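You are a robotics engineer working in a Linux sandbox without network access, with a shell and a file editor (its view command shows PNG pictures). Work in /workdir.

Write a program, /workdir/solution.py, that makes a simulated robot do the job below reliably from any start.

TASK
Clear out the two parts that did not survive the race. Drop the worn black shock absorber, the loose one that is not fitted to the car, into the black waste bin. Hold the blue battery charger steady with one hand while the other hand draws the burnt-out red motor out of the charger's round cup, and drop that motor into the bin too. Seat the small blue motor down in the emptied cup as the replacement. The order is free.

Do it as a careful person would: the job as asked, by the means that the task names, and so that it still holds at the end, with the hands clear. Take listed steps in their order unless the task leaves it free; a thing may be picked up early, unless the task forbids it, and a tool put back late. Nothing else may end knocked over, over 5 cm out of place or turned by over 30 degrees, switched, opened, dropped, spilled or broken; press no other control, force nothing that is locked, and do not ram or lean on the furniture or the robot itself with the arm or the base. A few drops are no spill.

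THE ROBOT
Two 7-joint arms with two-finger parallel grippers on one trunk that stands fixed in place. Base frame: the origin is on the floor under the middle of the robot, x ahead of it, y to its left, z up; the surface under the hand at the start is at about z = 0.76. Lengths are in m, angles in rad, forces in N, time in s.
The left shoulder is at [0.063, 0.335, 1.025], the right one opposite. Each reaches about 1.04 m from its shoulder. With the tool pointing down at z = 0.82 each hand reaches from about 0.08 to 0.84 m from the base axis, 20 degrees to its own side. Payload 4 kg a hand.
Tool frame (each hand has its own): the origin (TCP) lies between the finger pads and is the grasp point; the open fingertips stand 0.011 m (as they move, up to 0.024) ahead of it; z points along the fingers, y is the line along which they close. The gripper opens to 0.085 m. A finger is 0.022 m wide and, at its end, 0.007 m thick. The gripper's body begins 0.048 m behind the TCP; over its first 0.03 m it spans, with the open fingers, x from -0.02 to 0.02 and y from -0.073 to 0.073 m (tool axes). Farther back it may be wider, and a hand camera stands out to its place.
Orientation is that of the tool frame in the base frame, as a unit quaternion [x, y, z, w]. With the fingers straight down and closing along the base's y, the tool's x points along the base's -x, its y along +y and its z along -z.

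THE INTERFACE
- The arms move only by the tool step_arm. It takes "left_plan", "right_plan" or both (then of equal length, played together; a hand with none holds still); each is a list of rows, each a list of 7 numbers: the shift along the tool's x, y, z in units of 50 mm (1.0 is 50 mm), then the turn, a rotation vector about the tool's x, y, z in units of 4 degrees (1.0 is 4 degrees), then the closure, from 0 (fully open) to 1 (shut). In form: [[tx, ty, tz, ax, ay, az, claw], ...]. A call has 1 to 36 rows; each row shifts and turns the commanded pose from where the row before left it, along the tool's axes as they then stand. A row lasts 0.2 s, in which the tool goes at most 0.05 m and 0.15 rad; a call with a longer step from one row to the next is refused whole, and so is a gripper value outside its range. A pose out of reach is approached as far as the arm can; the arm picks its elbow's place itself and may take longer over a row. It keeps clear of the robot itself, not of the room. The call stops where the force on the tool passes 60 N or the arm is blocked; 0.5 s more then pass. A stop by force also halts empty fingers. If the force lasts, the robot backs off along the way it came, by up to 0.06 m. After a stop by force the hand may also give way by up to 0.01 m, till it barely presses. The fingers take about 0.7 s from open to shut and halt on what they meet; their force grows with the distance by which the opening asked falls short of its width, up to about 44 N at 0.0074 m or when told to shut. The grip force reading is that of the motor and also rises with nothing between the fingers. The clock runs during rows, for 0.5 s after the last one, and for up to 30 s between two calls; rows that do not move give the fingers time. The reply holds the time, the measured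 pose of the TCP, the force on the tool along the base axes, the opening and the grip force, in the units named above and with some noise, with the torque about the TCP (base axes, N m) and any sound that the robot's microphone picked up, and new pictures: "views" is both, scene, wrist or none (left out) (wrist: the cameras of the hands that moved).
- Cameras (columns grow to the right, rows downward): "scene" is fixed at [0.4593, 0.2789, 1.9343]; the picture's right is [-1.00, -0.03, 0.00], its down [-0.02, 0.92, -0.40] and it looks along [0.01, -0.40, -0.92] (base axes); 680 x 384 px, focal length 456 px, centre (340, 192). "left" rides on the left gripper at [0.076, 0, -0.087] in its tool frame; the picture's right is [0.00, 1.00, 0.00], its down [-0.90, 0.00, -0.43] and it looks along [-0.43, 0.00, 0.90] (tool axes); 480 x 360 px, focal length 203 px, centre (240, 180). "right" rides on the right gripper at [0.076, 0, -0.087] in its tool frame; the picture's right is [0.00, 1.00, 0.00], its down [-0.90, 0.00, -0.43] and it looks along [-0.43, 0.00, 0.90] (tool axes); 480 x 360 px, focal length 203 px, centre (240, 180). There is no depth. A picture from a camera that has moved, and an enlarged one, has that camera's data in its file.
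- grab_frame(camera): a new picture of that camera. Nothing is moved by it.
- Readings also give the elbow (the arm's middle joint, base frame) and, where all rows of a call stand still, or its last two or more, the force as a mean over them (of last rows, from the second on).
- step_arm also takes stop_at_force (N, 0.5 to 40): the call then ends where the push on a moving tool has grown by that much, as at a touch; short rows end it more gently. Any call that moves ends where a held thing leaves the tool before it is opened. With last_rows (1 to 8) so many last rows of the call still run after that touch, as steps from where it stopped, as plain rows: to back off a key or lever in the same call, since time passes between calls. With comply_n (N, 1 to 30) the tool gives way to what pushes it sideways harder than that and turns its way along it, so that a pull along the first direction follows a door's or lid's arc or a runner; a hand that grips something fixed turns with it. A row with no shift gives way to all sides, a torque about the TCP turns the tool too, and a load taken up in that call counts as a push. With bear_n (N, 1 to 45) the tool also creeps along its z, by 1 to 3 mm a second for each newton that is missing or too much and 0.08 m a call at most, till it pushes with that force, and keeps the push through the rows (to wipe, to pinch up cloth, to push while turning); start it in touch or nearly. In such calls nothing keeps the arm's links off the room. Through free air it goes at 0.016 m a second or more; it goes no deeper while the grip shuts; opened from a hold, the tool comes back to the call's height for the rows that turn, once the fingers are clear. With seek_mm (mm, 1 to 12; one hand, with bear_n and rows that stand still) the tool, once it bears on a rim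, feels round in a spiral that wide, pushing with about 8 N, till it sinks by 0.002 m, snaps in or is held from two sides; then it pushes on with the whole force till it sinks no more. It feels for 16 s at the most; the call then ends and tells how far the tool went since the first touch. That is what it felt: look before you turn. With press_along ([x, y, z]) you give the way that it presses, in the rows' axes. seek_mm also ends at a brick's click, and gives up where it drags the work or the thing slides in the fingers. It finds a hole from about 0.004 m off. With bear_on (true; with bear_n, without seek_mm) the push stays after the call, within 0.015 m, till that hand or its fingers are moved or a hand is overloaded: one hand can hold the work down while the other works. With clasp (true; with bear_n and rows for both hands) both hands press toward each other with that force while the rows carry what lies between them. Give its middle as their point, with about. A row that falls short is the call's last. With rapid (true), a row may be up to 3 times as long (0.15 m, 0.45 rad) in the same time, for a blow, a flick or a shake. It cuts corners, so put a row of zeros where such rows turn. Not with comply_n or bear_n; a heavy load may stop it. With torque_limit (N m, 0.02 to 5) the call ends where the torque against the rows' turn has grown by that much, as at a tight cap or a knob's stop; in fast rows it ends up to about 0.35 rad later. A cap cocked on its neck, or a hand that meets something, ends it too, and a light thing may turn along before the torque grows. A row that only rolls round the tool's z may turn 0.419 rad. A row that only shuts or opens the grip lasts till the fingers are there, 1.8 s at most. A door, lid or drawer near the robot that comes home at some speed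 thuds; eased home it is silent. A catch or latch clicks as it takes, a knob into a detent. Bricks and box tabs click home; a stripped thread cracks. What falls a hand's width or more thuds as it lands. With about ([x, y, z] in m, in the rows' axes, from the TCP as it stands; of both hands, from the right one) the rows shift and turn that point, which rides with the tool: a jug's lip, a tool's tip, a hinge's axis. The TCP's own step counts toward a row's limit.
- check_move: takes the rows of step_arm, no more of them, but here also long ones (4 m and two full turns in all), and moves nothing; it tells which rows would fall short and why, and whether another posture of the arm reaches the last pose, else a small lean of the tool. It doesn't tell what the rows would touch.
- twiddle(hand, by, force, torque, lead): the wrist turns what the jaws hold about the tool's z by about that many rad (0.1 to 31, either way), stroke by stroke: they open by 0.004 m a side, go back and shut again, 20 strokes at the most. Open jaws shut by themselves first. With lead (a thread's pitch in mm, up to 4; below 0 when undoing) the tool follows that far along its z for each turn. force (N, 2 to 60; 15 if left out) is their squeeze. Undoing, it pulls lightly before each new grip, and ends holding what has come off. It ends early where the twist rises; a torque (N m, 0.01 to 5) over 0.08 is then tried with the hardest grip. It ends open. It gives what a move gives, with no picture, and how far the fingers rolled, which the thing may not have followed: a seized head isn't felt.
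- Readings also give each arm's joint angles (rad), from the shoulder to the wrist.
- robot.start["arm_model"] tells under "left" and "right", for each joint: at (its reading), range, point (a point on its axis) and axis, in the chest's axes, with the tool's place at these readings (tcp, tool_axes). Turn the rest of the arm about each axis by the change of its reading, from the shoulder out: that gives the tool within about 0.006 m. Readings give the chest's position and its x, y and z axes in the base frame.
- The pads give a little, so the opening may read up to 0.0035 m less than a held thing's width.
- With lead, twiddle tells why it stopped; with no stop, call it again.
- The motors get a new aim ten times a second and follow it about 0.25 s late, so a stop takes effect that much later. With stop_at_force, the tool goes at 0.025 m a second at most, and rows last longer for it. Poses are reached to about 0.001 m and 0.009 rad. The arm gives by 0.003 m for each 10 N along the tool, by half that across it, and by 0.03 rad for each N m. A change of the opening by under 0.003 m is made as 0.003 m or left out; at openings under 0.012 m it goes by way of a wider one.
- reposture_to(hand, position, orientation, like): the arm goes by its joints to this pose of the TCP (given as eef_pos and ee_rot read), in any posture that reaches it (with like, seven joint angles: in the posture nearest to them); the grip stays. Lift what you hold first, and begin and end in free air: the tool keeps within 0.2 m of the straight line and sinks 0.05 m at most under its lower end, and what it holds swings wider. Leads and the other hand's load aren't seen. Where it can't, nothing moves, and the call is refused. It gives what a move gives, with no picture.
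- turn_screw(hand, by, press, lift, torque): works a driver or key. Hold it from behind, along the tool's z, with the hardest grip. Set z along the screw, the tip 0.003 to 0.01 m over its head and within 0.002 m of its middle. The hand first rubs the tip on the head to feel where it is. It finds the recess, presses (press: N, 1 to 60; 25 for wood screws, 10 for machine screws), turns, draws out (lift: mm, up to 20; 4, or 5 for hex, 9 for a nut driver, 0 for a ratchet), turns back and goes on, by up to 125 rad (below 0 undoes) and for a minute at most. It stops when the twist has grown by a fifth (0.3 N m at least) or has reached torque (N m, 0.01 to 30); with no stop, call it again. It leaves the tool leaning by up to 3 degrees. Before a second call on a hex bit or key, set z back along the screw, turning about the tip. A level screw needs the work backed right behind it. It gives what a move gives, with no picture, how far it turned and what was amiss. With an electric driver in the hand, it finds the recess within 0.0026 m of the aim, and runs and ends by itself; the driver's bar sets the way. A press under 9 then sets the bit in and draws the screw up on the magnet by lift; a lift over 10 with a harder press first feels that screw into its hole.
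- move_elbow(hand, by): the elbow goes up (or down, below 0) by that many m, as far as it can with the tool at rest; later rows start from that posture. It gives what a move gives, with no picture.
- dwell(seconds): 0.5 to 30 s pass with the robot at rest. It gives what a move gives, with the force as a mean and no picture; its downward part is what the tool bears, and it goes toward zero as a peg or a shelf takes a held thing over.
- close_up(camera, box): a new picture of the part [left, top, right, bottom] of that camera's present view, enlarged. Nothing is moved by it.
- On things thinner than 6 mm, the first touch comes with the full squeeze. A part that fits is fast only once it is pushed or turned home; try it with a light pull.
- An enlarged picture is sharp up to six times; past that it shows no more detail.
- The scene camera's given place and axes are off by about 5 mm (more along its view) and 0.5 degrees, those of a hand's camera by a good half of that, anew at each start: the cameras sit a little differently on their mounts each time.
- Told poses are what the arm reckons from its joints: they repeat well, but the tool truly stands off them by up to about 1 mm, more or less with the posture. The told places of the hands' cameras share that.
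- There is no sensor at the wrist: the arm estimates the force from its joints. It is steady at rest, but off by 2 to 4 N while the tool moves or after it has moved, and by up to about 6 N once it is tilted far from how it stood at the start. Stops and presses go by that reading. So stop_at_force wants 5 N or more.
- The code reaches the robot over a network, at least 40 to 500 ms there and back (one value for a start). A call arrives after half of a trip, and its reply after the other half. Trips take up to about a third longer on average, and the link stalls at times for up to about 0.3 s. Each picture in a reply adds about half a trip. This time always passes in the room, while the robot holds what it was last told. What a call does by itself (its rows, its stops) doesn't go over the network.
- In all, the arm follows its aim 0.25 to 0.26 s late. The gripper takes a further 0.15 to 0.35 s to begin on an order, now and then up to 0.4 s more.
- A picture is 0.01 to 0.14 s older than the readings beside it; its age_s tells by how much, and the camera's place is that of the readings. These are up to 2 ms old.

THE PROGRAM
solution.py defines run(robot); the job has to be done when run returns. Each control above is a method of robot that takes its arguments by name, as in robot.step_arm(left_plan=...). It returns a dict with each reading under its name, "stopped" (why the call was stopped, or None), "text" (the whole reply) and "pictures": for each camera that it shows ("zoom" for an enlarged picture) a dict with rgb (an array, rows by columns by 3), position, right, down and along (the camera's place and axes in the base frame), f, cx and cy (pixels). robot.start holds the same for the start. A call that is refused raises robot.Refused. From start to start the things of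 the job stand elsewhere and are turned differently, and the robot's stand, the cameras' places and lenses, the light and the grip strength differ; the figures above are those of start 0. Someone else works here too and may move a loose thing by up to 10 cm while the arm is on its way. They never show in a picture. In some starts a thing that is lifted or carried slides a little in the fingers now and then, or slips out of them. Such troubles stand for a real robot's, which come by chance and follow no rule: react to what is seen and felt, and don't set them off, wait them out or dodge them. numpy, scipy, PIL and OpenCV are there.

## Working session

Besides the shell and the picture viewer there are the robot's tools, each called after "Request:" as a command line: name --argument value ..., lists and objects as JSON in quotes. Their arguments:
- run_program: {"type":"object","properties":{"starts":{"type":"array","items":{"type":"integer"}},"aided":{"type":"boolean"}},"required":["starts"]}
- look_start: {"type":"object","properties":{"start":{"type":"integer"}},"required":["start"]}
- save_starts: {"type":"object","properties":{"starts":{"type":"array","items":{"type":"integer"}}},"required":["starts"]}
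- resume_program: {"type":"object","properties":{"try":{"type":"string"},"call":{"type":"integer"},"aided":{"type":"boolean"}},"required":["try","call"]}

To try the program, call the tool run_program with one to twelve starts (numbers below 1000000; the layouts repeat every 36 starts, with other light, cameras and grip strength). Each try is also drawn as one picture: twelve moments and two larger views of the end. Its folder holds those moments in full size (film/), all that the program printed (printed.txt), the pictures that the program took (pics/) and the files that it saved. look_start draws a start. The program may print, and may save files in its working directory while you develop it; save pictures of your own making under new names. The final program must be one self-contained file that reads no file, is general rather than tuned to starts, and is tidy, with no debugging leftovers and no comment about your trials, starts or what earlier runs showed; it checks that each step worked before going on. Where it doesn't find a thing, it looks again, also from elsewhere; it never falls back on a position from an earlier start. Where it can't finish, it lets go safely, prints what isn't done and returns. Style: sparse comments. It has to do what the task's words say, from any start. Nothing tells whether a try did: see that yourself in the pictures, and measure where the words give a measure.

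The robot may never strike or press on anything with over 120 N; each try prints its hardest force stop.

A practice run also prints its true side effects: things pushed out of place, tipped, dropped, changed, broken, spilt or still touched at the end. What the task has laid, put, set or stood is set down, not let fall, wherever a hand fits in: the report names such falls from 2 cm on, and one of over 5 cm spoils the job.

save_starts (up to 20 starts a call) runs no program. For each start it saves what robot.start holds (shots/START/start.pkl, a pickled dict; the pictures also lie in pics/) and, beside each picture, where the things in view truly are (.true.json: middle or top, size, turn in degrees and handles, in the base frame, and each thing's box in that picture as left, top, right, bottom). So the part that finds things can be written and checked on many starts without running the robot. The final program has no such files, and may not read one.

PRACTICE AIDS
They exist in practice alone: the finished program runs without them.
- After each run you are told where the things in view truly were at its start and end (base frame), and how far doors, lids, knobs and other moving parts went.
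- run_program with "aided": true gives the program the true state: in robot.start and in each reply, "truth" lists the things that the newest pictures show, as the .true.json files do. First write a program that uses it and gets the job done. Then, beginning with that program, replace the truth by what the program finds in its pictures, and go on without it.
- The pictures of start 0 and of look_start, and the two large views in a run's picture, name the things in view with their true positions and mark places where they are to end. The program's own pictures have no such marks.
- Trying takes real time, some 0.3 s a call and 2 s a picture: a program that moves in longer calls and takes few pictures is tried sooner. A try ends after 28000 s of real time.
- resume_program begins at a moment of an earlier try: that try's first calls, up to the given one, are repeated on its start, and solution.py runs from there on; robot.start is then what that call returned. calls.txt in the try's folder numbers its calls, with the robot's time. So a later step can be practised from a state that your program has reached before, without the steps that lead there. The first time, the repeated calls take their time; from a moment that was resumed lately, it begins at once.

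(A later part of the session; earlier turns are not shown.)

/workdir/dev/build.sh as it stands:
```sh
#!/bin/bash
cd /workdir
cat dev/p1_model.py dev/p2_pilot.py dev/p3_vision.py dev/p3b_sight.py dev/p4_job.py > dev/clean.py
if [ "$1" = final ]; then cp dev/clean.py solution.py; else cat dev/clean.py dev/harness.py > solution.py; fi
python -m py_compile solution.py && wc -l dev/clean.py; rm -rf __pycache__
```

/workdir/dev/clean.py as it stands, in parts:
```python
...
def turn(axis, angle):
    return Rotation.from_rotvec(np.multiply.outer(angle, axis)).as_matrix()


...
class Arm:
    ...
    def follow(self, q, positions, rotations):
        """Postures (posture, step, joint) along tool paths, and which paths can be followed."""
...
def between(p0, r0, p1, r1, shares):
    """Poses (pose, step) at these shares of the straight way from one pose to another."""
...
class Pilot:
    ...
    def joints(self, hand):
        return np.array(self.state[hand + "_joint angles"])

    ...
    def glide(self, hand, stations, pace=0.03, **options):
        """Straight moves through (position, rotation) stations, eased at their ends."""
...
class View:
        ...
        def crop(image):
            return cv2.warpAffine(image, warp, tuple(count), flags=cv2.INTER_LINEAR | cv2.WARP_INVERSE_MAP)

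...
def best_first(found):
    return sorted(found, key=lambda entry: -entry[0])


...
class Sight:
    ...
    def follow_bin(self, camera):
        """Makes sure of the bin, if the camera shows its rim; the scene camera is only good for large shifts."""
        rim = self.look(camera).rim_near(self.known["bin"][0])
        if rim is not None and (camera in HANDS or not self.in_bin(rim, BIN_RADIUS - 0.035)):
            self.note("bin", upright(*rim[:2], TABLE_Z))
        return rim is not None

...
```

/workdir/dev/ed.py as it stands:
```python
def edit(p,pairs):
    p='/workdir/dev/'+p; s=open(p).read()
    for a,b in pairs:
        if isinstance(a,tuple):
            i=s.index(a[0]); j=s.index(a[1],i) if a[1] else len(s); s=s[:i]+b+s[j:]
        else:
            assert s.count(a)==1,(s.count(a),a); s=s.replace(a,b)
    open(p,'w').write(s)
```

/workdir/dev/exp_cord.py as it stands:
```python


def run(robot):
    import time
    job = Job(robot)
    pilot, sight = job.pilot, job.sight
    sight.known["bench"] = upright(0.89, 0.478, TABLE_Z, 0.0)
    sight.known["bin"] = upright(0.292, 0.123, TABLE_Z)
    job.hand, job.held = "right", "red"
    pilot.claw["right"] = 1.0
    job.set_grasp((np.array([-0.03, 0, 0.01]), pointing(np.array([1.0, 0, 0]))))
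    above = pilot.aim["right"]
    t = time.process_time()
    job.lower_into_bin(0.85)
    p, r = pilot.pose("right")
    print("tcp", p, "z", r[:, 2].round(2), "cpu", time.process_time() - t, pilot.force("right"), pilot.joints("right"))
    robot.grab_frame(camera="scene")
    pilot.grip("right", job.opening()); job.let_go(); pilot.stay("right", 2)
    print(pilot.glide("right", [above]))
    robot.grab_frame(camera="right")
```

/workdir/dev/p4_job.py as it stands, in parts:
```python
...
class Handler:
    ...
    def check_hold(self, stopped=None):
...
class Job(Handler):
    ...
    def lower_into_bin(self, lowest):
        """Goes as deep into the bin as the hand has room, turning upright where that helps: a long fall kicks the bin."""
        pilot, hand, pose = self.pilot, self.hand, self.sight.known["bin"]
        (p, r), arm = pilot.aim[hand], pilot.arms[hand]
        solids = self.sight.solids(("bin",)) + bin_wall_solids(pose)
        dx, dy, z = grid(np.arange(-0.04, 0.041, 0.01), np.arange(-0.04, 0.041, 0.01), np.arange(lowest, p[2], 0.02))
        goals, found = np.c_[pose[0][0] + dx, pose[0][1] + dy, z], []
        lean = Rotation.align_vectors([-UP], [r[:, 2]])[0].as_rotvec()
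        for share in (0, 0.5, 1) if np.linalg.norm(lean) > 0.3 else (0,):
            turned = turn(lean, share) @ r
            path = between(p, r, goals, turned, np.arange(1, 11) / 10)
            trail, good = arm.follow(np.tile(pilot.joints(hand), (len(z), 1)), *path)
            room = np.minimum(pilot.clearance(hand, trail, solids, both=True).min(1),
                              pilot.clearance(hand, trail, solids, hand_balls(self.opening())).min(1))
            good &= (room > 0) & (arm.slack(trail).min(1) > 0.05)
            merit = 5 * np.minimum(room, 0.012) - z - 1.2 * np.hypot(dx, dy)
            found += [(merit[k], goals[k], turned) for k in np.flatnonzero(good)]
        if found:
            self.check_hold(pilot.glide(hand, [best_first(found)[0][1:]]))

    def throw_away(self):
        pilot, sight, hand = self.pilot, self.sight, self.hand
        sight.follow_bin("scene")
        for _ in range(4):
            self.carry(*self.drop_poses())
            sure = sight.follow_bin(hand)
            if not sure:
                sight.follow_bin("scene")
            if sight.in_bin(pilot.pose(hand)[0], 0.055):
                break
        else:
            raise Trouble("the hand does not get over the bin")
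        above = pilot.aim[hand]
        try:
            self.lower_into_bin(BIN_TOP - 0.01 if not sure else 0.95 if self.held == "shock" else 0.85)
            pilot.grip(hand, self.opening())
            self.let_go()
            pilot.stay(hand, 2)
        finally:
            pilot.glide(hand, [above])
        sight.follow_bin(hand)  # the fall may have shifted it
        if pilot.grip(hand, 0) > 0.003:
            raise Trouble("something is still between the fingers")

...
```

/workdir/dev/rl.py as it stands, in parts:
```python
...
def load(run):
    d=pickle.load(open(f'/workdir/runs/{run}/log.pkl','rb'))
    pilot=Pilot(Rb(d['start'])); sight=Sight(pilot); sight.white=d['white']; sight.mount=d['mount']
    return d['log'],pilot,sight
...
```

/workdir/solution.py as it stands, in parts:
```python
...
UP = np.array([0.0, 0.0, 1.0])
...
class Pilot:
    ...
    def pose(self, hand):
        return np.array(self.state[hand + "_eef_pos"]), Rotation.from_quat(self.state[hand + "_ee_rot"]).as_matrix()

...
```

```bash
cd /workdir; cat dev/p2_pilot.py; cat /tmp/e/d2.py; cat runs/047_start704081/calls.txt | head -120
```

```text
class Trouble(Exception):
    """A step that did not work; it may be tried anew."""


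class NoWay(Trouble):
    """No clear move was found, and none was made."""


class Missing(Trouble):
    """A thing was searched for in vain."""


class Upset(Trouble):
    """The thing was moved, or has slipped out of the fingers."""


def other(hand):
    return HANDS[hand == "left"]


def between(p0, r0, p1, r1, shares):
    """Poses (pose, step) at these shares of the straight way from one pose to another."""
    p0, p1 = np.broadcast_arrays(np.atleast_2d(p0), np.atleast_2d(p1))
    r0, r1 = (np.array(np.broadcast_to(r, (len(p0), 3, 3))) for r in (r0, r1))
    twist = Rotation.from_matrix(r0.transpose(0, 2, 1) @ r1).as_rotvec()[:, None] * shares[:, None]
    turned = Rotation.from_rotvec(twist.reshape(-1, 3)).as_matrix().reshape(len(p0), -1, 3, 3)
    return p0[:, None] + (p1 - p0)[:, None] * shares[:, None], r0[:, None] @ turned


def joint_line(a, b):
    return np.linspace(a, b, int(np.max(np.abs(b - a) * [1, 1, 0.8, 0.8, 0.5, 0.5, 0.2]) / 0.025) + 2)


class Pilot:
    """Moves the arms clear of the room and of each other."""

    def __init__(self, robot):
        self.robot, self.state = robot, robot.start
        chest, axes = np.array(self.state["chest position"]), np.array(self.state["chest axes"])
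        self.arms = {h: Arm(robot.start["arm_model"][h], chest, axes) for h in HANDS}
        self.aim = {h: self.pose(h) for h in HANDS}
        self.claw = dict.fromkeys(HANDS, 0.0)
        self.load = {h: np.empty((0, 5)) for h in HANDS}
        self.busy = None
        self.trunk = [post(self.arms[h].points[0], 0.045, 1.0) for h in HANDS]
        self.trunk += [post(chest[:2] - [0.08, 0], 0.05, 1.9), post(chest[:2] - [0.03, 0], 0.13, 1.9, 1.58)]
        self.random = np.random.default_rng(0)

    def pose(self, hand):
        return np.array(self.state[hand + "_eef_pos"]), Rotation.from_quat(self.state[hand + "_ee_rot"]).as_matrix()

    def joints(self, hand):
        return np.array(self.state[hand + "_joint angles"])

    def width(self, hand):
        return float(np.clip(self.state[hand + "_width"], 0, OPEN))

    def force(self, hand):
        return np.array(self.state[hand + "_force"])

    def balls(self, hand):
        return np.vstack([hand_balls(self.width(hand)), self.load[hand]])

    def body(self, hand, q=None):
        return self.arms[hand].body(self.joints(hand) if q is None else q, self.balls(hand))

    def clearance(self, hand, q, solids, balls=None, both=None):
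        """Room to spare in each posture. The other arm counts when it is busy, or as told."""
        flat = np.reshape(q, (-1, 7))
        centres, radii, wanted = self.arms[hand].body(flat, self.balls(hand) if balls is None else balls)
        spare = (distance_to(solids, centres) - radii - wanted).min(1)
        spare = np.minimum(spare, (distance_to(self.trunk, centres[:, 8:]) - radii[8:]).min(1) - 0.02)
        if self.busy == other(hand) if both is None else both:
            mate, mate_radii, _ = self.body(other(hand))
            spare = np.minimum(spare, gap_between(centres, radii, mate[0], mate_radii) - 0.012)
        return spare.reshape(np.shape(q)[:-1])

    def call(self, tool, **arguments):
        try:
            reply = getattr(self.robot, tool)(**arguments)
        except self.robot.Refused as refusal:
            raise NoWay(f"{tool} was refused: {refusal}") from None
        if "left_eef_pos" in reply:
            self.state = reply
        return reply

    def rows(self, hand, positions, rotations, **options):
        """Steps through the poses, a row each. Returns why it stopped early, if it did."""
        for first in range(0, len(positions), 36):
            (p, r), plan = self.aim[hand], []
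            for p1, r1 in zip(positions[first:first + 36], rotations[first:first + 36]):
                twist = np.degrees(Rotation.from_matrix(r.T @ r1).as_rotvec()) / 4
                plan.append([float(v) for v in (*(r.T @ (p1 - p) / 0.05), *twist, self.claw[hand])])
                p, r = p1, r1
            stopped = self.call("step_arm", **{hand + "_plan": plan}, views="none", **options)["stopped"]
            adrift = np.linalg.norm(self.pose(hand)[0] - p) > 0.003 and np.linalg.norm(self.force(hand)) < 8
            short = "short" in self.state["text"]
            self.aim[hand] = self.pose(hand) if stopped or short or adrift or "bear_n" in options else (p, r)
            if stopped:
                return stopped
        return None

    def glide(self, hand, stations, pace=0.03, **options):
        """Straight moves through (position, rotation) stations, eased at their ends."""
        positions, rotations = [], []
        for (p0, r0), (p1, r1) in itertools.pairwise([self.aim[hand], *stations]):
            length = max(np.linalg.norm(p1 - p0) / pace, Rotation.from_matrix(r0.T @ r1).magnitude() / 0.11)
            count = int(1.3 * length) + 1
            shares = np.arange(1, count + 1) / count
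            p, r = between(p0, r0, p1, r1, shares - 0.3 * np.sin(2 * np.pi * shares) / (2 * np.pi))
            positions += list(p[0])
            rotations += list(r[0])
        return self.rows(hand, positions, rotations, **options)

    def shift(self, hand, by, pace=0.03, **options):
        return self.glide(hand, [(self.aim[hand][0] + by, self.aim[hand][1])], pace, **options)

    def stay(self, hand, count=1, **options):
        return self.rows(hand, [self.aim[hand][0]] * count, [self.aim[hand][1]] * count, **options)

    def grip(self, hand, width):
        self.claw[hand] = float(1 - width / OPEN)
        self.stay(hand)
        return self.width(hand)

    def bear(self, hand, force, count=4, **options):
        down = [float(v) for v in self.aim[hand][1].T @ -UP]
        return self.stay(hand, count, bear_n=force, press_along=down, **options)

    def route(self, hand, goal, solids, both):
        """Joint-space corners of a clear way to the goal posture, or None."""
        arm, start = self.arms[hand], self.joints(hand)
        nodes = start + (goal - start) * self.random.uniform(0, 1, (900, 1))
        nodes += self.random.normal(size=nodes.shape) * self.random.uniform(0.05, 0.7, (900, 1))
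        nodes[:, 1] -= self.random.uniform(0, 0.4, 900)
        nodes = nodes[arm.slack(nodes) > 0.1]
        room = self.clearance(hand, nodes, solids, both=both)
        ends = self.clearance(hand, [start, goal], solids, both=both)
        for margin in (0.035, 0.015, 0.0):
            corners = np.vstack([start, goal, nodes[room > margin + 0.01][:250]])
            cost = np.linalg.norm((corners[:, None] - corners) * [1, 1, 0.7, 0.7, 0.4, 0.4, 0.2], axis=2) + 0.15
            tried = {}
            for _ in range(120):
                before = dijkstra(cost, indices=1, return_predecessors=True)[1]
                if before[0] < 0:
                    break
                way = [0]
                while way[-1] != 1:
                    way.append(before[way[-1]])
                for edge in itertools.pairwise(way):
                    if edge not in tried:
                        line = joint_line(*corners[list(edge)])
                        off = np.linalg.norm(line[:, None] - corners[:2], axis=2)
                        wanted = np.minimum(margin, (ends - 0.003 + 0.04 * off).min(1))
                        tried[edge] = np.all(self.clearance(hand, line, solids, both=both) >= wanted)
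                    if not tried[edge]:
                        cost[edge] = cost[edge[::-1]] = 0
                        break
                else:
                    return corners[way]
        return None

    def swing(self, hand, a, b, depth=0):
        """Goes from posture a to b by the joints, in halves where that is too wide a move for one call."""
        p, r, _, _ = self.arms[hand].forward(np.linspace(a, b, 15))
        stray = np.linalg.norm(p - np.linspace(p[0], p[-1], 15), axis=1).max()
        if depth == 4 or (stray < 0.1 and p[:, 2].min() > min(p[0, 2], p[-1, 2]) - 0.03):
            try:
                stopped = self.call("reposture_to", hand=hand, position=p[-1].tolist(), like=b.tolist(),
                                    orientation=Rotation.from_matrix(r[-1]).as_quat().tolist())["stopped"]
            except NoWay:
                if depth == 4:
                    raise
            else:
                self.aim[hand] = self.pose(hand) if stopped else (p[-1], r[-1])
                if stopped:
                    raise Trouble(f"the {hand} arm was stopped: {stopped}")
                return
        self.swing(hand, a, (a + b) / 2, depth + 1)
        self.swing(hand, (a + b) / 2, b, depth + 1)

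    def travel(self, hand, goal, solids, then=()):
        """Goes to a posture through free air; the other arm makes way for that and for the postures in then."""
        ahead = np.reshape([goal, *then], (-1, 7))
        way = None
        if self.busy == other(hand) or self.clearance(hand, ahead, solids[:0], both=True).min() > 0.05:
            way = self.route(hand, goal, solids, True)
        if way is None and self.busy is None:
            way = self.route(hand, goal, solids, False)
            if way is not None:
                swept = np.vstack([joint_line(a, b) for a, b in itertools.pairwise(way)] + [ahead])
                self.make_way(other(hand), swept, solids)
        if way is None:
            raise NoWay(f"there is no clear way for the {hand} arm")
        for a, b in itertools.pairwise(way):
            self.swing(hand, a, b)

    def make_way(self, hand, swept, solids):
        """Parks this arm, if it is in the way of the postures that the other one is going to pass."""
        mate, radii, _ = self.body(other(hand), swept[np.linspace(0, len(swept) - 1, 24).astype(int)])
        mate = mate.reshape(-1, 3), np.tile(radii, 24)
        if gap_between(*self.body(hand)[:2], *mate)[0] < 0.04:
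            self.park(hand, solids, mate)

    def park(self, hand, solids, mate=None):
        """Raises the hand beside its shoulder, away from the other arm or from the balls in mate."""
        arm, side = self.arms[hand], 1 if hand == "left" else -1
        if mate is None:
            centres, radii, _ = self.body(other(hand))
            mate = centres[0], radii
        bearing, reach, height, spin, tilt = grid(side * np.radians(np.arange(-20, 121, 20)), [0.28, 0.38], [1.2, 1.3, 1.4],
                                                  np.radians([-120, -60, 0, 60, 120]), [0, 0.6])
        spots = arm.shoulder * [1, 1, 0] + heading(bearing) * (reach + 0.3 * tilt)[:, None] + UP * height[:, None]
        q, _ = arm.postures(spots, leaning(bearing, tilt, spin), (0.0, -0.6 * side, 0.6 * side))
        room = np.minimum(gap_between(*self.body(hand, q)[:2], *mate), self.clearance(hand, q, solids, both=True))
        merit = 20 * np.minimum(room, 0.12) - np.linalg.norm((q - self.joints(hand)) * 0.5, axis=1)
        good = np.flatnonzero((room > 0.025) & (arm.slack(q) > 0.1))
        for share in np.linspace(0.2, 0.9, 6) if len(good) else ():
            midway = self.joints(hand) + (q[good] - self.joints(hand)) * share
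            merit[good] += 25 * np.minimum(self.clearance(hand, midway, solids, both=True), 0)
        for k in good[np.argsort(-merit[good])][:40:8]:
            way = self.route(hand, q[k], solids, True)
            if way is not None:
                for a, b in itertools.pairwise(way):
                    self.swing(hand, a, b)
                return
        raise NoWay(f"the {hand} arm cannot make way")
import sys,pickle,glob; sys.path.insert(0,'/workdir/dev')
from clean import *
class Fake: Refused=RuntimeError
rb=Fake(); rb.start=pickle.load(open(sorted(glob.glob('/workdir/runs/*704081/st.pkl'))[-1],'rb'))
job=Job(rb); pilot,sight=job.pilot,job.sight
sight.known["bench"] = upright(0.89, 0.478, TABLE_Z, 0.0); pose=sight.known["bin"] = upright(0.292, 0.123, TABLE_Z)
job.hand, job.held = hand,_="right", "red"
job.set_grasp((np.array([-0.03, 0, 0.01]), pointing(np.array([1.0, 0, 0]))))
(p, r), arm = pilot.aim[hand], pilot.arms[hand]
print(p,pilot.pose('left')[0],pilot.joints('left'))
solids = sight.solids(("bin",)) + bin_wall_solids(pose)
dx, dy, z = grid(np.arange(-0.04, 0.041, 0.01), np.arange(-0.04, 0.041, 0.01), np.arange(0.85, p[2], 0.02))
goals=np.c_[pose[0][0] + dx, pose[0][1] + dy, z]
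lean = Rotation.align_vectors([-UP], [r[:, 2]])[0].as_rotvec()
for share in (0.5,1):
  turned=turn(lean,share)@r
  for legs in (1,2):
    s=np.arange(1,11)/10
    path=between(p,r,goals,turned,s) if legs==1 else [np.concatenate(x,1) for x in zip(between(p+0*goals,r,p,turned,s[1::2]),between(p,turned,goals,turned,s))]
    trail,good=arm.follow(np.tile(pilot.joints(hand),(len(z),1)),*path)
    tests=dict(ik=good,slack=arm.slack(trail).min(1)>0.05,wall=pilot.clearance(hand,trail,solids,both=False).min(1)>0,mate=pilot.clearance(hand,trail,solids[:1],both=True).min(1)>0,trunk=pilot.clearance(hand,trail,solids[:1],both=False).min(1)>0,opened=pilot.clearance(hand,trail,solids,hand_balls(job.opening())).min(1)>0)
    print(share,legs,{k:round(z[v].min(initial=9),2) for k,v in tests.items()},z[np.all(list(tests.values()),0)].min(initial=9))
1 0.1 s grab_frame
2 0.2 s grab_frame
3 0.7 s grab_frame
4 7.1 s step_arm
5 10.0 s reposture_to
6 12.6 s reposture_to
7 12.7 s grab_frame
8 14.7 s reposture_to
9 14.8 s grab_frame
10 15.1 s close_up
11 19.1 s step_arm
12 21.8 s reposture_to
13 25.6 s reposture_to
14 26.4 s step_arm
15 26.4 s grab_frame
16 26.6 s close_up
17 30.3 s step_arm
18 30.3 s grab_frame
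19 32.4 s step_arm
20 32.5 s grab_frame
21 34.7 s step_arm
22 36.1 s step_arm
23 37.5 s step_arm
24 40.1 s step_arm
25 43.4 s reposture_to
26 45.6 s reposture_to
27 46.5 s step_arm
28 46.6 s grab_frame
29 46.8 s close_up
30 49.5 s step_arm
31 49.6 s grab_frame
32 51.6 s step_arm
33 51.7 s grab_frame
34 53.9 s step_arm
35 55.8 s step_arm
36 57.8 s step_arm
37 59.0 s step_arm
38 59.8 s step_arm
39 61.5 s step_arm
40 61.5 s grab_frame
41 68.3 s step_arm
42 70.4 s step_arm
43 73.1 s dwell
44 73.2 s grab_frame
45 77.0 s reposture_to
46 78.6 s reposture_to
47 78.6 s grab_frame
48 79.0 s close_up
49 81.3 s step_arm
50 84.7 s reposture_to
51 87.4 s reposture_to
52 89.9 s reposture_to
53 90.7 s step_arm
54 90.8 s grab_frame
55 90.9 s close_up
56 92.2 s step_arm
57 92.3 s grab_frame
58 94.3 s step_arm
59 94.4 s grab_frame
60 96.7 s step_arm
61 98.0 s step_arm
62 100.0 s step_arm
63 100.1 s grab_frame
64 104.9 s reposture_to
65 107.5 s reposture_to
66 112.8 s step_arm
67 112.9 s grab_frame
68 115.2 s step_arm
69 116.5 s step_arm
70 117.5 s step_arm
71 118.9 s step_arm
72 119.0 s grab_frame
73 120.6 s step_arm
74 125.1 s step_arm
75 128.5 s reposture_to
76 131.7 s reposture_to
77 132.5 s step_arm
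78 132.5 s grab_frame
79 132.7 s close_up
80 135.0 s step_arm
81 135.1 s grab_frame
82 137.2 s step_arm
83 137.2 s grab_frame
84 139.6 s step_arm
85 141.2 s step_arm
86 143.2 s step_arm
87 143.2 s grab_frame
88 149.5 s reposture_to
89 155.5 s step_arm
90 155.6 s grab_frame
91 157.9 s step_arm
92 159.0 s step_arm
93 160.0 s step_arm
94 161.8 s step_arm
95 161.9 s grab_frame
96 163.3 s step_arm
97 169.0 s step_arm
98 174.7 s reposture_to
99 177.8 s reposture_to
100 178.6 s step_arm
101 178.6 s grab_frame
102 178.8 s close_up
103 186.0 s reposture_to
104 186.8 s step_arm
105 186.8 s grab_frame
106 188.9 s step_arm
107 188.9 s grab_frame
108 191.2 s step_arm
109 192.6 s step_arm
110 194.7 s step_arm
111 200.9 s step_arm
112 201.0 s grab_frame
113 201.2 s close_up
114 201.5 s grab_frame
115 202.9 s step_arm
116 205.1 s step_arm
117 206.5 s step_arm
118 212.0 s step_arm
119 213.1 s step_arm
120 214.7 s step_arm
```

```bash
cd /workdir; ls runs/047_start704081 runs/047_start704081/pics | head -120; cat dev/sheet.py; cat runs/047_start704081/printed.txt
```

```text
runs/047_start704081:
calls.txt
film
film.png
pics
printed.txt
solution.py

runs/047_start704081/pics:
000_left.json
000_left.png
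000_right.json
000_right.png
000_scene.json
000_scene.png
001_scene.json
001_scene.png
002_left.json
002_left.png
003_right.json
003_right.png
009_left.json
009_left.png
011_left.json
011_left.png
012_zoom.json
012_zoom.png
019_right.json
019_right.png
020_zoom.json
020_zoom.png
022_right.json
022_right.png
025_right.json
025_right.png
035_left.json
035_left.png
036_zoom.json
036_zoom.png
039_left.json
039_left.png
041_left.json
041_left.png
050_scene.json
050_scene.png
055_scene.json
055_scene.png
059_left.json
059_left.png
060_zoom.json
060_zoom.png
068_right.json
068_right.png
069_zoom.json
069_zoom.png
071_right.json
071_right.png
073_right.json
073_right.png
078_scene.json
078_scene.png
083_right.json
083_right.png
089_right.json
089_right.png
097_left.json
097_left.png
098_zoom.json
098_zoom.png
100_left.json
100_left.png
102_left.json
102_left.png
107_scene.json
107_scene.png
111_left.json
111_left.png
116_left.json
116_left.png
124_left.json
124_left.png
125_zoom.json
125_zoom.png
128_left.json
128_left.png
131_left.json
131_left.png
137_left.json
137_left.png
138_zoom.json
138_zoom.png
139_scene.json
139_scene.png
147_left.json
147_left.png
148_zoom.json
148_zoom.png
149_zoom.json
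149_zoom.png
"""sheet.py OUT RUNDIR [cols] : all plain pictures of a run."""
import sys, glob
from PIL import Image, ImageDraw
fs=[f for f in sorted(glob.glob(sys.argv[2]+'/pics/*.png')) if 'zoom' not in f and '000_' not in f]
W=6; H=(len(fs)+W-1)//W
sheet=Image.new('RGB',(W*320,H*240))
for i,f in enumerate(fs):
    im=Image.open(f).convert('RGB'); im.thumbnail((320,240))
    ImageDraw.Draw(im).text((3,3),f.split('/')[-1],fill=(255,255,0))
    sheet.paste(im,((i%W)*320,(i//W)*240))
sheet.save(sys.argv[1])
Done: the shock absorber and the red motor are in the bin, and the blue motor is in the cup.
```

```bash
cd /workdir; python - <<'E'
from PIL import Image, ImageDraw
import json, numpy as np
d='runs/047_start704081/pics/'
fs=['001_scene','050_scene','055_scene','078_scene','107_scene','139_scene']
sheet=Image.new('RGB',(3*600,2*500))
for i,f in enumerate(fs):
    im=Image.open(d+f+'.png').convert('RGB'); j=json.load(open(d+f+'.json'))
    if i==0: print(j)
    c=j.get('camera',j)
    pos=np.array(c['position']); v=np.array([0.292,0.123,0.9])-pos
    u=c['cx']+c['f']*(v@c['right'])/(v@c['along']); w=c['cy']+c['f']*(v@c['down'])/(v@c['along'])
    im=im.crop((int(u-120),int(w-100),int(u+120),int(w+100))).resize((600,500),Image.LANCZOS)
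    dr=ImageDraw.Draw(im); dr.text((3,3),f,fill=(255,255,0)); dr.line((300,0,300,500),fill=(0,255,0)); dr.line((0,250,600,250),fill=(0,255,0))
    sheet.paste(im,((i%3)*600,(i//3)*500))
sheet.save('v/b704.png')
E
```

```text
{'position': [0.8659, 0.4446, 2.0722], 'right': [-0.4384, 0.8988, 0.0], 'down': [0.8419, 0.4107, -0.3499], 'along': [-0.3145, -0.1534, -0.9368], 'f': 272.0, 'cx': 340.0, 'cy': 192.0, 'age_s': 0.05}
```

View /workdir/v/b704.png

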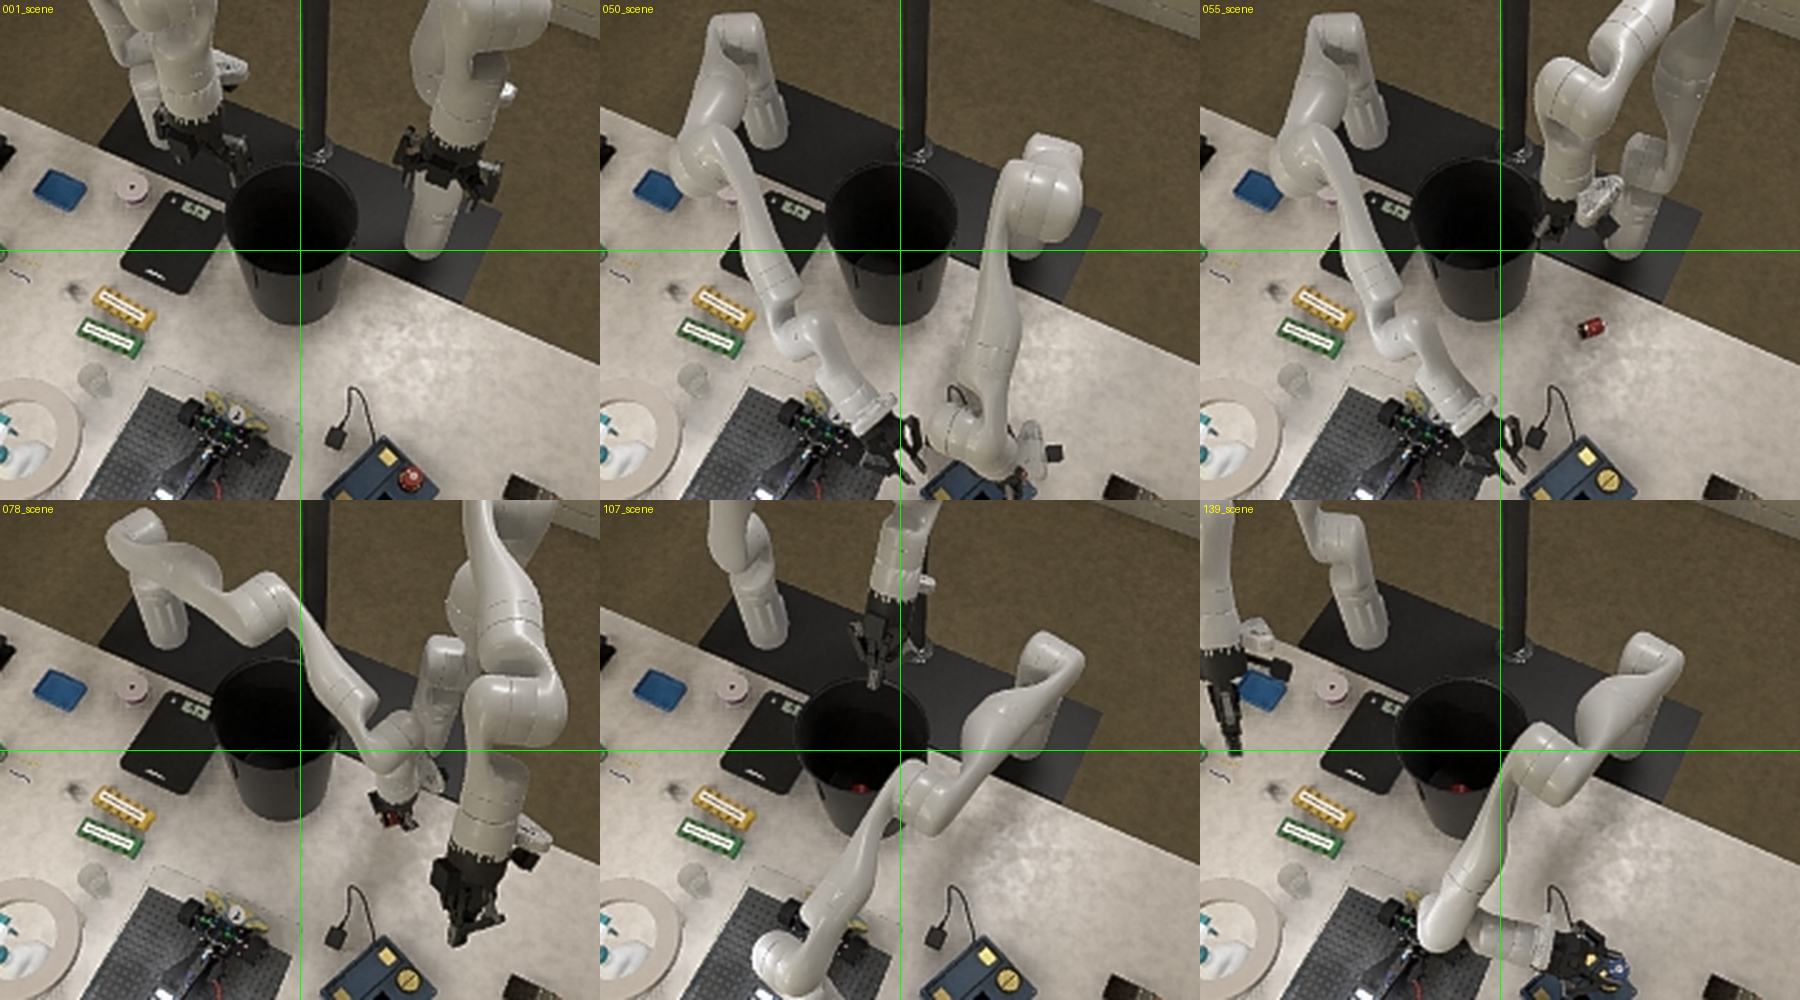

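```bash
cd /workdir/dev; cat > /tmp/ed1.py <<'E'
from ed import edit
edit('p4_job.py',[
("""            turned = turn(lean, share) @ r
            path = between(p, r, goals, turned, np.arange(1, 11) / 10)
            trail, good = arm.follow(np.tile(pilot.joints(hand), (len(z), 1)), *path)
""","""            turned = turn(lean, share) @ r
            legs = between(p + 0 * goals, r, p, turned, np.arange(1, 6) / 5), between(p, turned, goals, turned, np.arange(1, 11) / 10)
            trail, good = arm.follow(np.tile(pilot.joints(hand), (len(z), 1)), *(np.concatenate(part, 1) for part in zip(*legs)))
"""),
("""            merit = 5 * np.minimum(room, 0.012) - z - 1.2 * np.hypot(dx, dy)
            found += [(merit[k], goals[k], turned) for k in np.flatnonzero(good)]
        if found:
            self.check_hold(pilot.glide(hand, [best_first(found)[0][1:]]))
""","""            merit = 5 * np.minimum(room, 0.012) - z - 1.2 * np.hypot(dx, dy) - 0.03 * share
            found += [(merit[k], goals[k], turned) for k in np.flatnonzero(good)]
        if found:
            _, goal, turned = best_first(found)[0]
            self.check_hold(pilot.glide(hand, [(p, turned), (goal, turned)]))
"""),
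("""        above = pilot.aim[hand]
        try:
            self.lower_into_bin""","""        above = pilot.aim[hand][0]
        try:
            self.lower_into_bin"""),
("""            pilot.glide(hand, [above])
        sight.follow_bin(hand)""","""            pilot.glide(hand, [(above, pilot.aim[hand][1])])
        sight.follow_bin(hand)"""),
])
E
PYTHONPATH=. python /tmp/ed1.py; grep -n "def best_first" -A4 p*.py; cd ..; dev/build.sh final; sed -i 's/upright(0.292, 0.123, TABLE_Z)/upright(0.295, 0.095, TABLE_Z)/; s/above = pilot.aim\["right"\]/above = pilot.aim["right"][0]/; s/\[above\]/[(above, pilot.aim["right"][1])]/' dev/exp_cord.py; cat dev/clean.py dev/exp_cord.py > solution.py; awk '{ if (length($0)>128) print FILENAME": "FNR": "length($0)}' dev/clean.py
```

```text
p3_vision.py:333:def best_first(found):
p3_vision.py-334-    return sorted(found, key=lambda entry: -entry[0])
p3_vision.py-335-
p3_vision.py-336-
p3_vision.py-337-def mount_error(view, tool, width):
1862 dev/clean.py
dev/clean.py: 553: 129
dev/clean.py: 1002: 130
dev/clean.py: 1493: 130
dev/clean.py: 1541: 129
dev/clean.py: 1554: 134
dev/clean.py: 1555: 129
dev/clean.py: 1601: 129
```

Request:
resume_program --try "047_start704081" --call 67

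```text
start 704081: the program ran to its end; ended at 125 s after 6 calls; force stops 0; side effects: none; picture: runs/051_start704081/film.png
truly, at the start (base frame, m): shock absorber middle [0.834, 0.322, 0.781], turned -90.0 degrees; waste bin middle [0.292, 0.123, 0.895], turned 23.0 degrees; battery charger middle [0.625, 0.47, 0.79], turned 159.0 degrees; electric motor middle [0.581, 0.51, 0.829], turned 159.0 degrees; electric motor middle [0.987, 0.623, 0.8], turned -31.0 degrees; charger motor cup top [0.581, 0.51, 0.802], turned 159.0 degrees
truly, at the end (base frame, m): shock absorber middle [0.834, 0.322, 0.781], turned -90.0 degrees; waste bin middle [0.294, 0.095, 0.895], turned 14.0 degrees; battery charger middle [0.625, 0.465, 0.79], turned 157.0 degrees; electric motor middle [0.239, 0.098, 0.782], turned 94.0 degrees; electric motor middle [0.987, 0.623, 0.8], turned -31.0 degrees; charger motor cup top [0.583, 0.507, 0.802], turned 157.0 degrees; kitchen scale middle [0.32, -0.15, 0.769], turned -90.0 degrees; kitchen scale tare button middle [0.234, -0.205, 0.779], slid to -0.0 (shut 0.0, open 0.002)
truly, parts that move: motor shaft turns from 0 (shut) to 360 (open) degrees: -0.1 at the start, -0.5 to -0.1 on the way, -0.5 at the end; front left car wheel turns from 0 (shut) to 360 (open) degrees: -0 at the start, -0 to -0 on the way, -0 at the end; front right car wheel turns from 0 (shut) to 360 (open) degrees: -0 at the start, -0 to -0 on the way, -0 at the end; kitchen scale tare button slides from 0 (shut) to 2 (open) mm: -0 at the start, -0 to -0 on the way, -0 at the end
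tcp [0.3159 0.0952 0.8499] z [ 0.01  0.   -1.  ] cpu 2.8725804310000003 [-1.  -0.2 -0.1] [ 1.114  0.646  0.131  1.623 -0.093  0.874  2.194]
None
```

```bash
cd /workdir/dev; cat > /tmp/ed2.py <<'E'
from ed import edit
edit('p4_job.py',[
("""        \"\"\"Goes as deep into the bin as the hand has room, turning upright where that helps: a long fall kicks the bin.\"\"\"
""","""        \"\"\"Goes as deep into the bin as the hand has room, for a short fall; it first turns upright where that helps.\"\"\"
"""),
("""        goals, found = np.c_[pose[0][0] + dx, pose[0][1] + dy, z], []
        lean = Rotation.align_vectors([-UP], [r[:, 2]])[0].as_rotvec()
""","""        goals, shares = np.c_[pose[0][0] + dx, pose[0][1] + dy, z], np.arange(1, 11) / 10
        start, found = np.tile(pilot.joints(hand), (len(z), 1)), []
        lean = Rotation.align_vectors([-UP], [r[:, 2]])[0].as_rotvec()
"""),
("""            legs = between(p + 0 * goals, r, p, turned, np.arange(1, 6) / 5), between(p, turned, goals, turned, np.arange(1, 11) / 10)
            trail, good = arm.follow(np.tile(pilot.joints(hand), (len(z), 1)), *(np.concatenate(part, 1) for part in zip(*legs)))
""","""            legs = between(p + 0 * goals, r, p, turned, shares[1::2]), between(p, turned, goals, turned, shares)
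            trail, good = arm.follow(start, *(np.concatenate(part, 1) for part in zip(*legs)))
"""),
])
E
PYTHONPATH=. python /tmp/ed2.py; cd ..; dev/build.sh final; cp solution.py dev/final_052.py; grep -n "def lower_into_bin" -A24 solution.py; python - <<'E'
for s in (540001, 546232, 552463, 558694, 564925, 571156, 577387, 583618, 589849, 596080, 602311, 608542): print(s, s%36, end='; ')
E
ls runs | grep -E "540001|546232|552463|558694|564925|571156|577387|583618|589849|596080|602311|608542"
```

```text
1863 dev/clean.py
1544:    def lower_into_bin(self, lowest):
1545-        """Goes as deep into the bin as the hand has room, for a short fall; it first turns upright where that helps."""
1546-        pilot, hand, pose = self.pilot, self.hand, self.sight.known["bin"]
1547-        (p, r), arm = pilot.aim[hand], pilot.arms[hand]
1548-        solids = self.sight.solids(("bin",)) + bin_wall_solids(pose)
1549-        dx, dy, z = grid(np.arange(-0.04, 0.041, 0.01), np.arange(-0.04, 0.041, 0.01), np.arange(lowest, p[2], 0.02))
1550-        goals, shares = np.c_[pose[0][0] + dx, pose[0][1] + dy, z], np.arange(1, 11) / 10
1551-        start, found = np.tile(pilot.joints(hand), (len(z), 1)), []
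1552-        lean = Rotation.align_vectors([-UP], [r[:, 2]])[0].as_rotvec()
1553-        for share in (0, 0.5, 1) if np.linalg.norm(lean) > 0.3 else (0,):
1554-            turned = turn(lean, share) @ r
1555-            legs = between(p + 0 * goals, r, p, turned, shares[1::2]), between(p, turned, goals, turned, shares)
1556-            trail, good = arm.follow(start, *(np.concatenate(part, 1) for part in zip(*legs)))
1557-            room = np.minimum(pilot.clearance(hand, trail, solids, both=True).min(1),
1558-                              pilot.clearance(hand, trail, solids, hand_balls(self.opening())).min(1))
1559-            good &= (room > 0) & (arm.slack(trail).min(1) > 0.05)
1560-            merit = 5 * np.minimum(room, 0.012) - z - 1.2 * np.hypot(dx, dy) - 0.03 * share
1561-            found += [(merit[k], goals[k], turned) for k in np.flatnonzero(good)]
1562-        if found:
1563-            _, goal, turned = best_first(found)[0]
1564-            self.check_hold(pilot.glide(hand, [(p, turned), (goal, turned)]))
1565-
1566-    def throw_away(self):
1567-        pilot, sight, hand = self.pilot, self.sight, self.hand
1568-        sight.follow_bin("scene")
540001 1; 546232 4; 552463 7; 558694 10; 564925 13; 571156 16; 577387 19; 583618 22; 589849 25; 596080 28; 602311 31; 608542 34; 
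```

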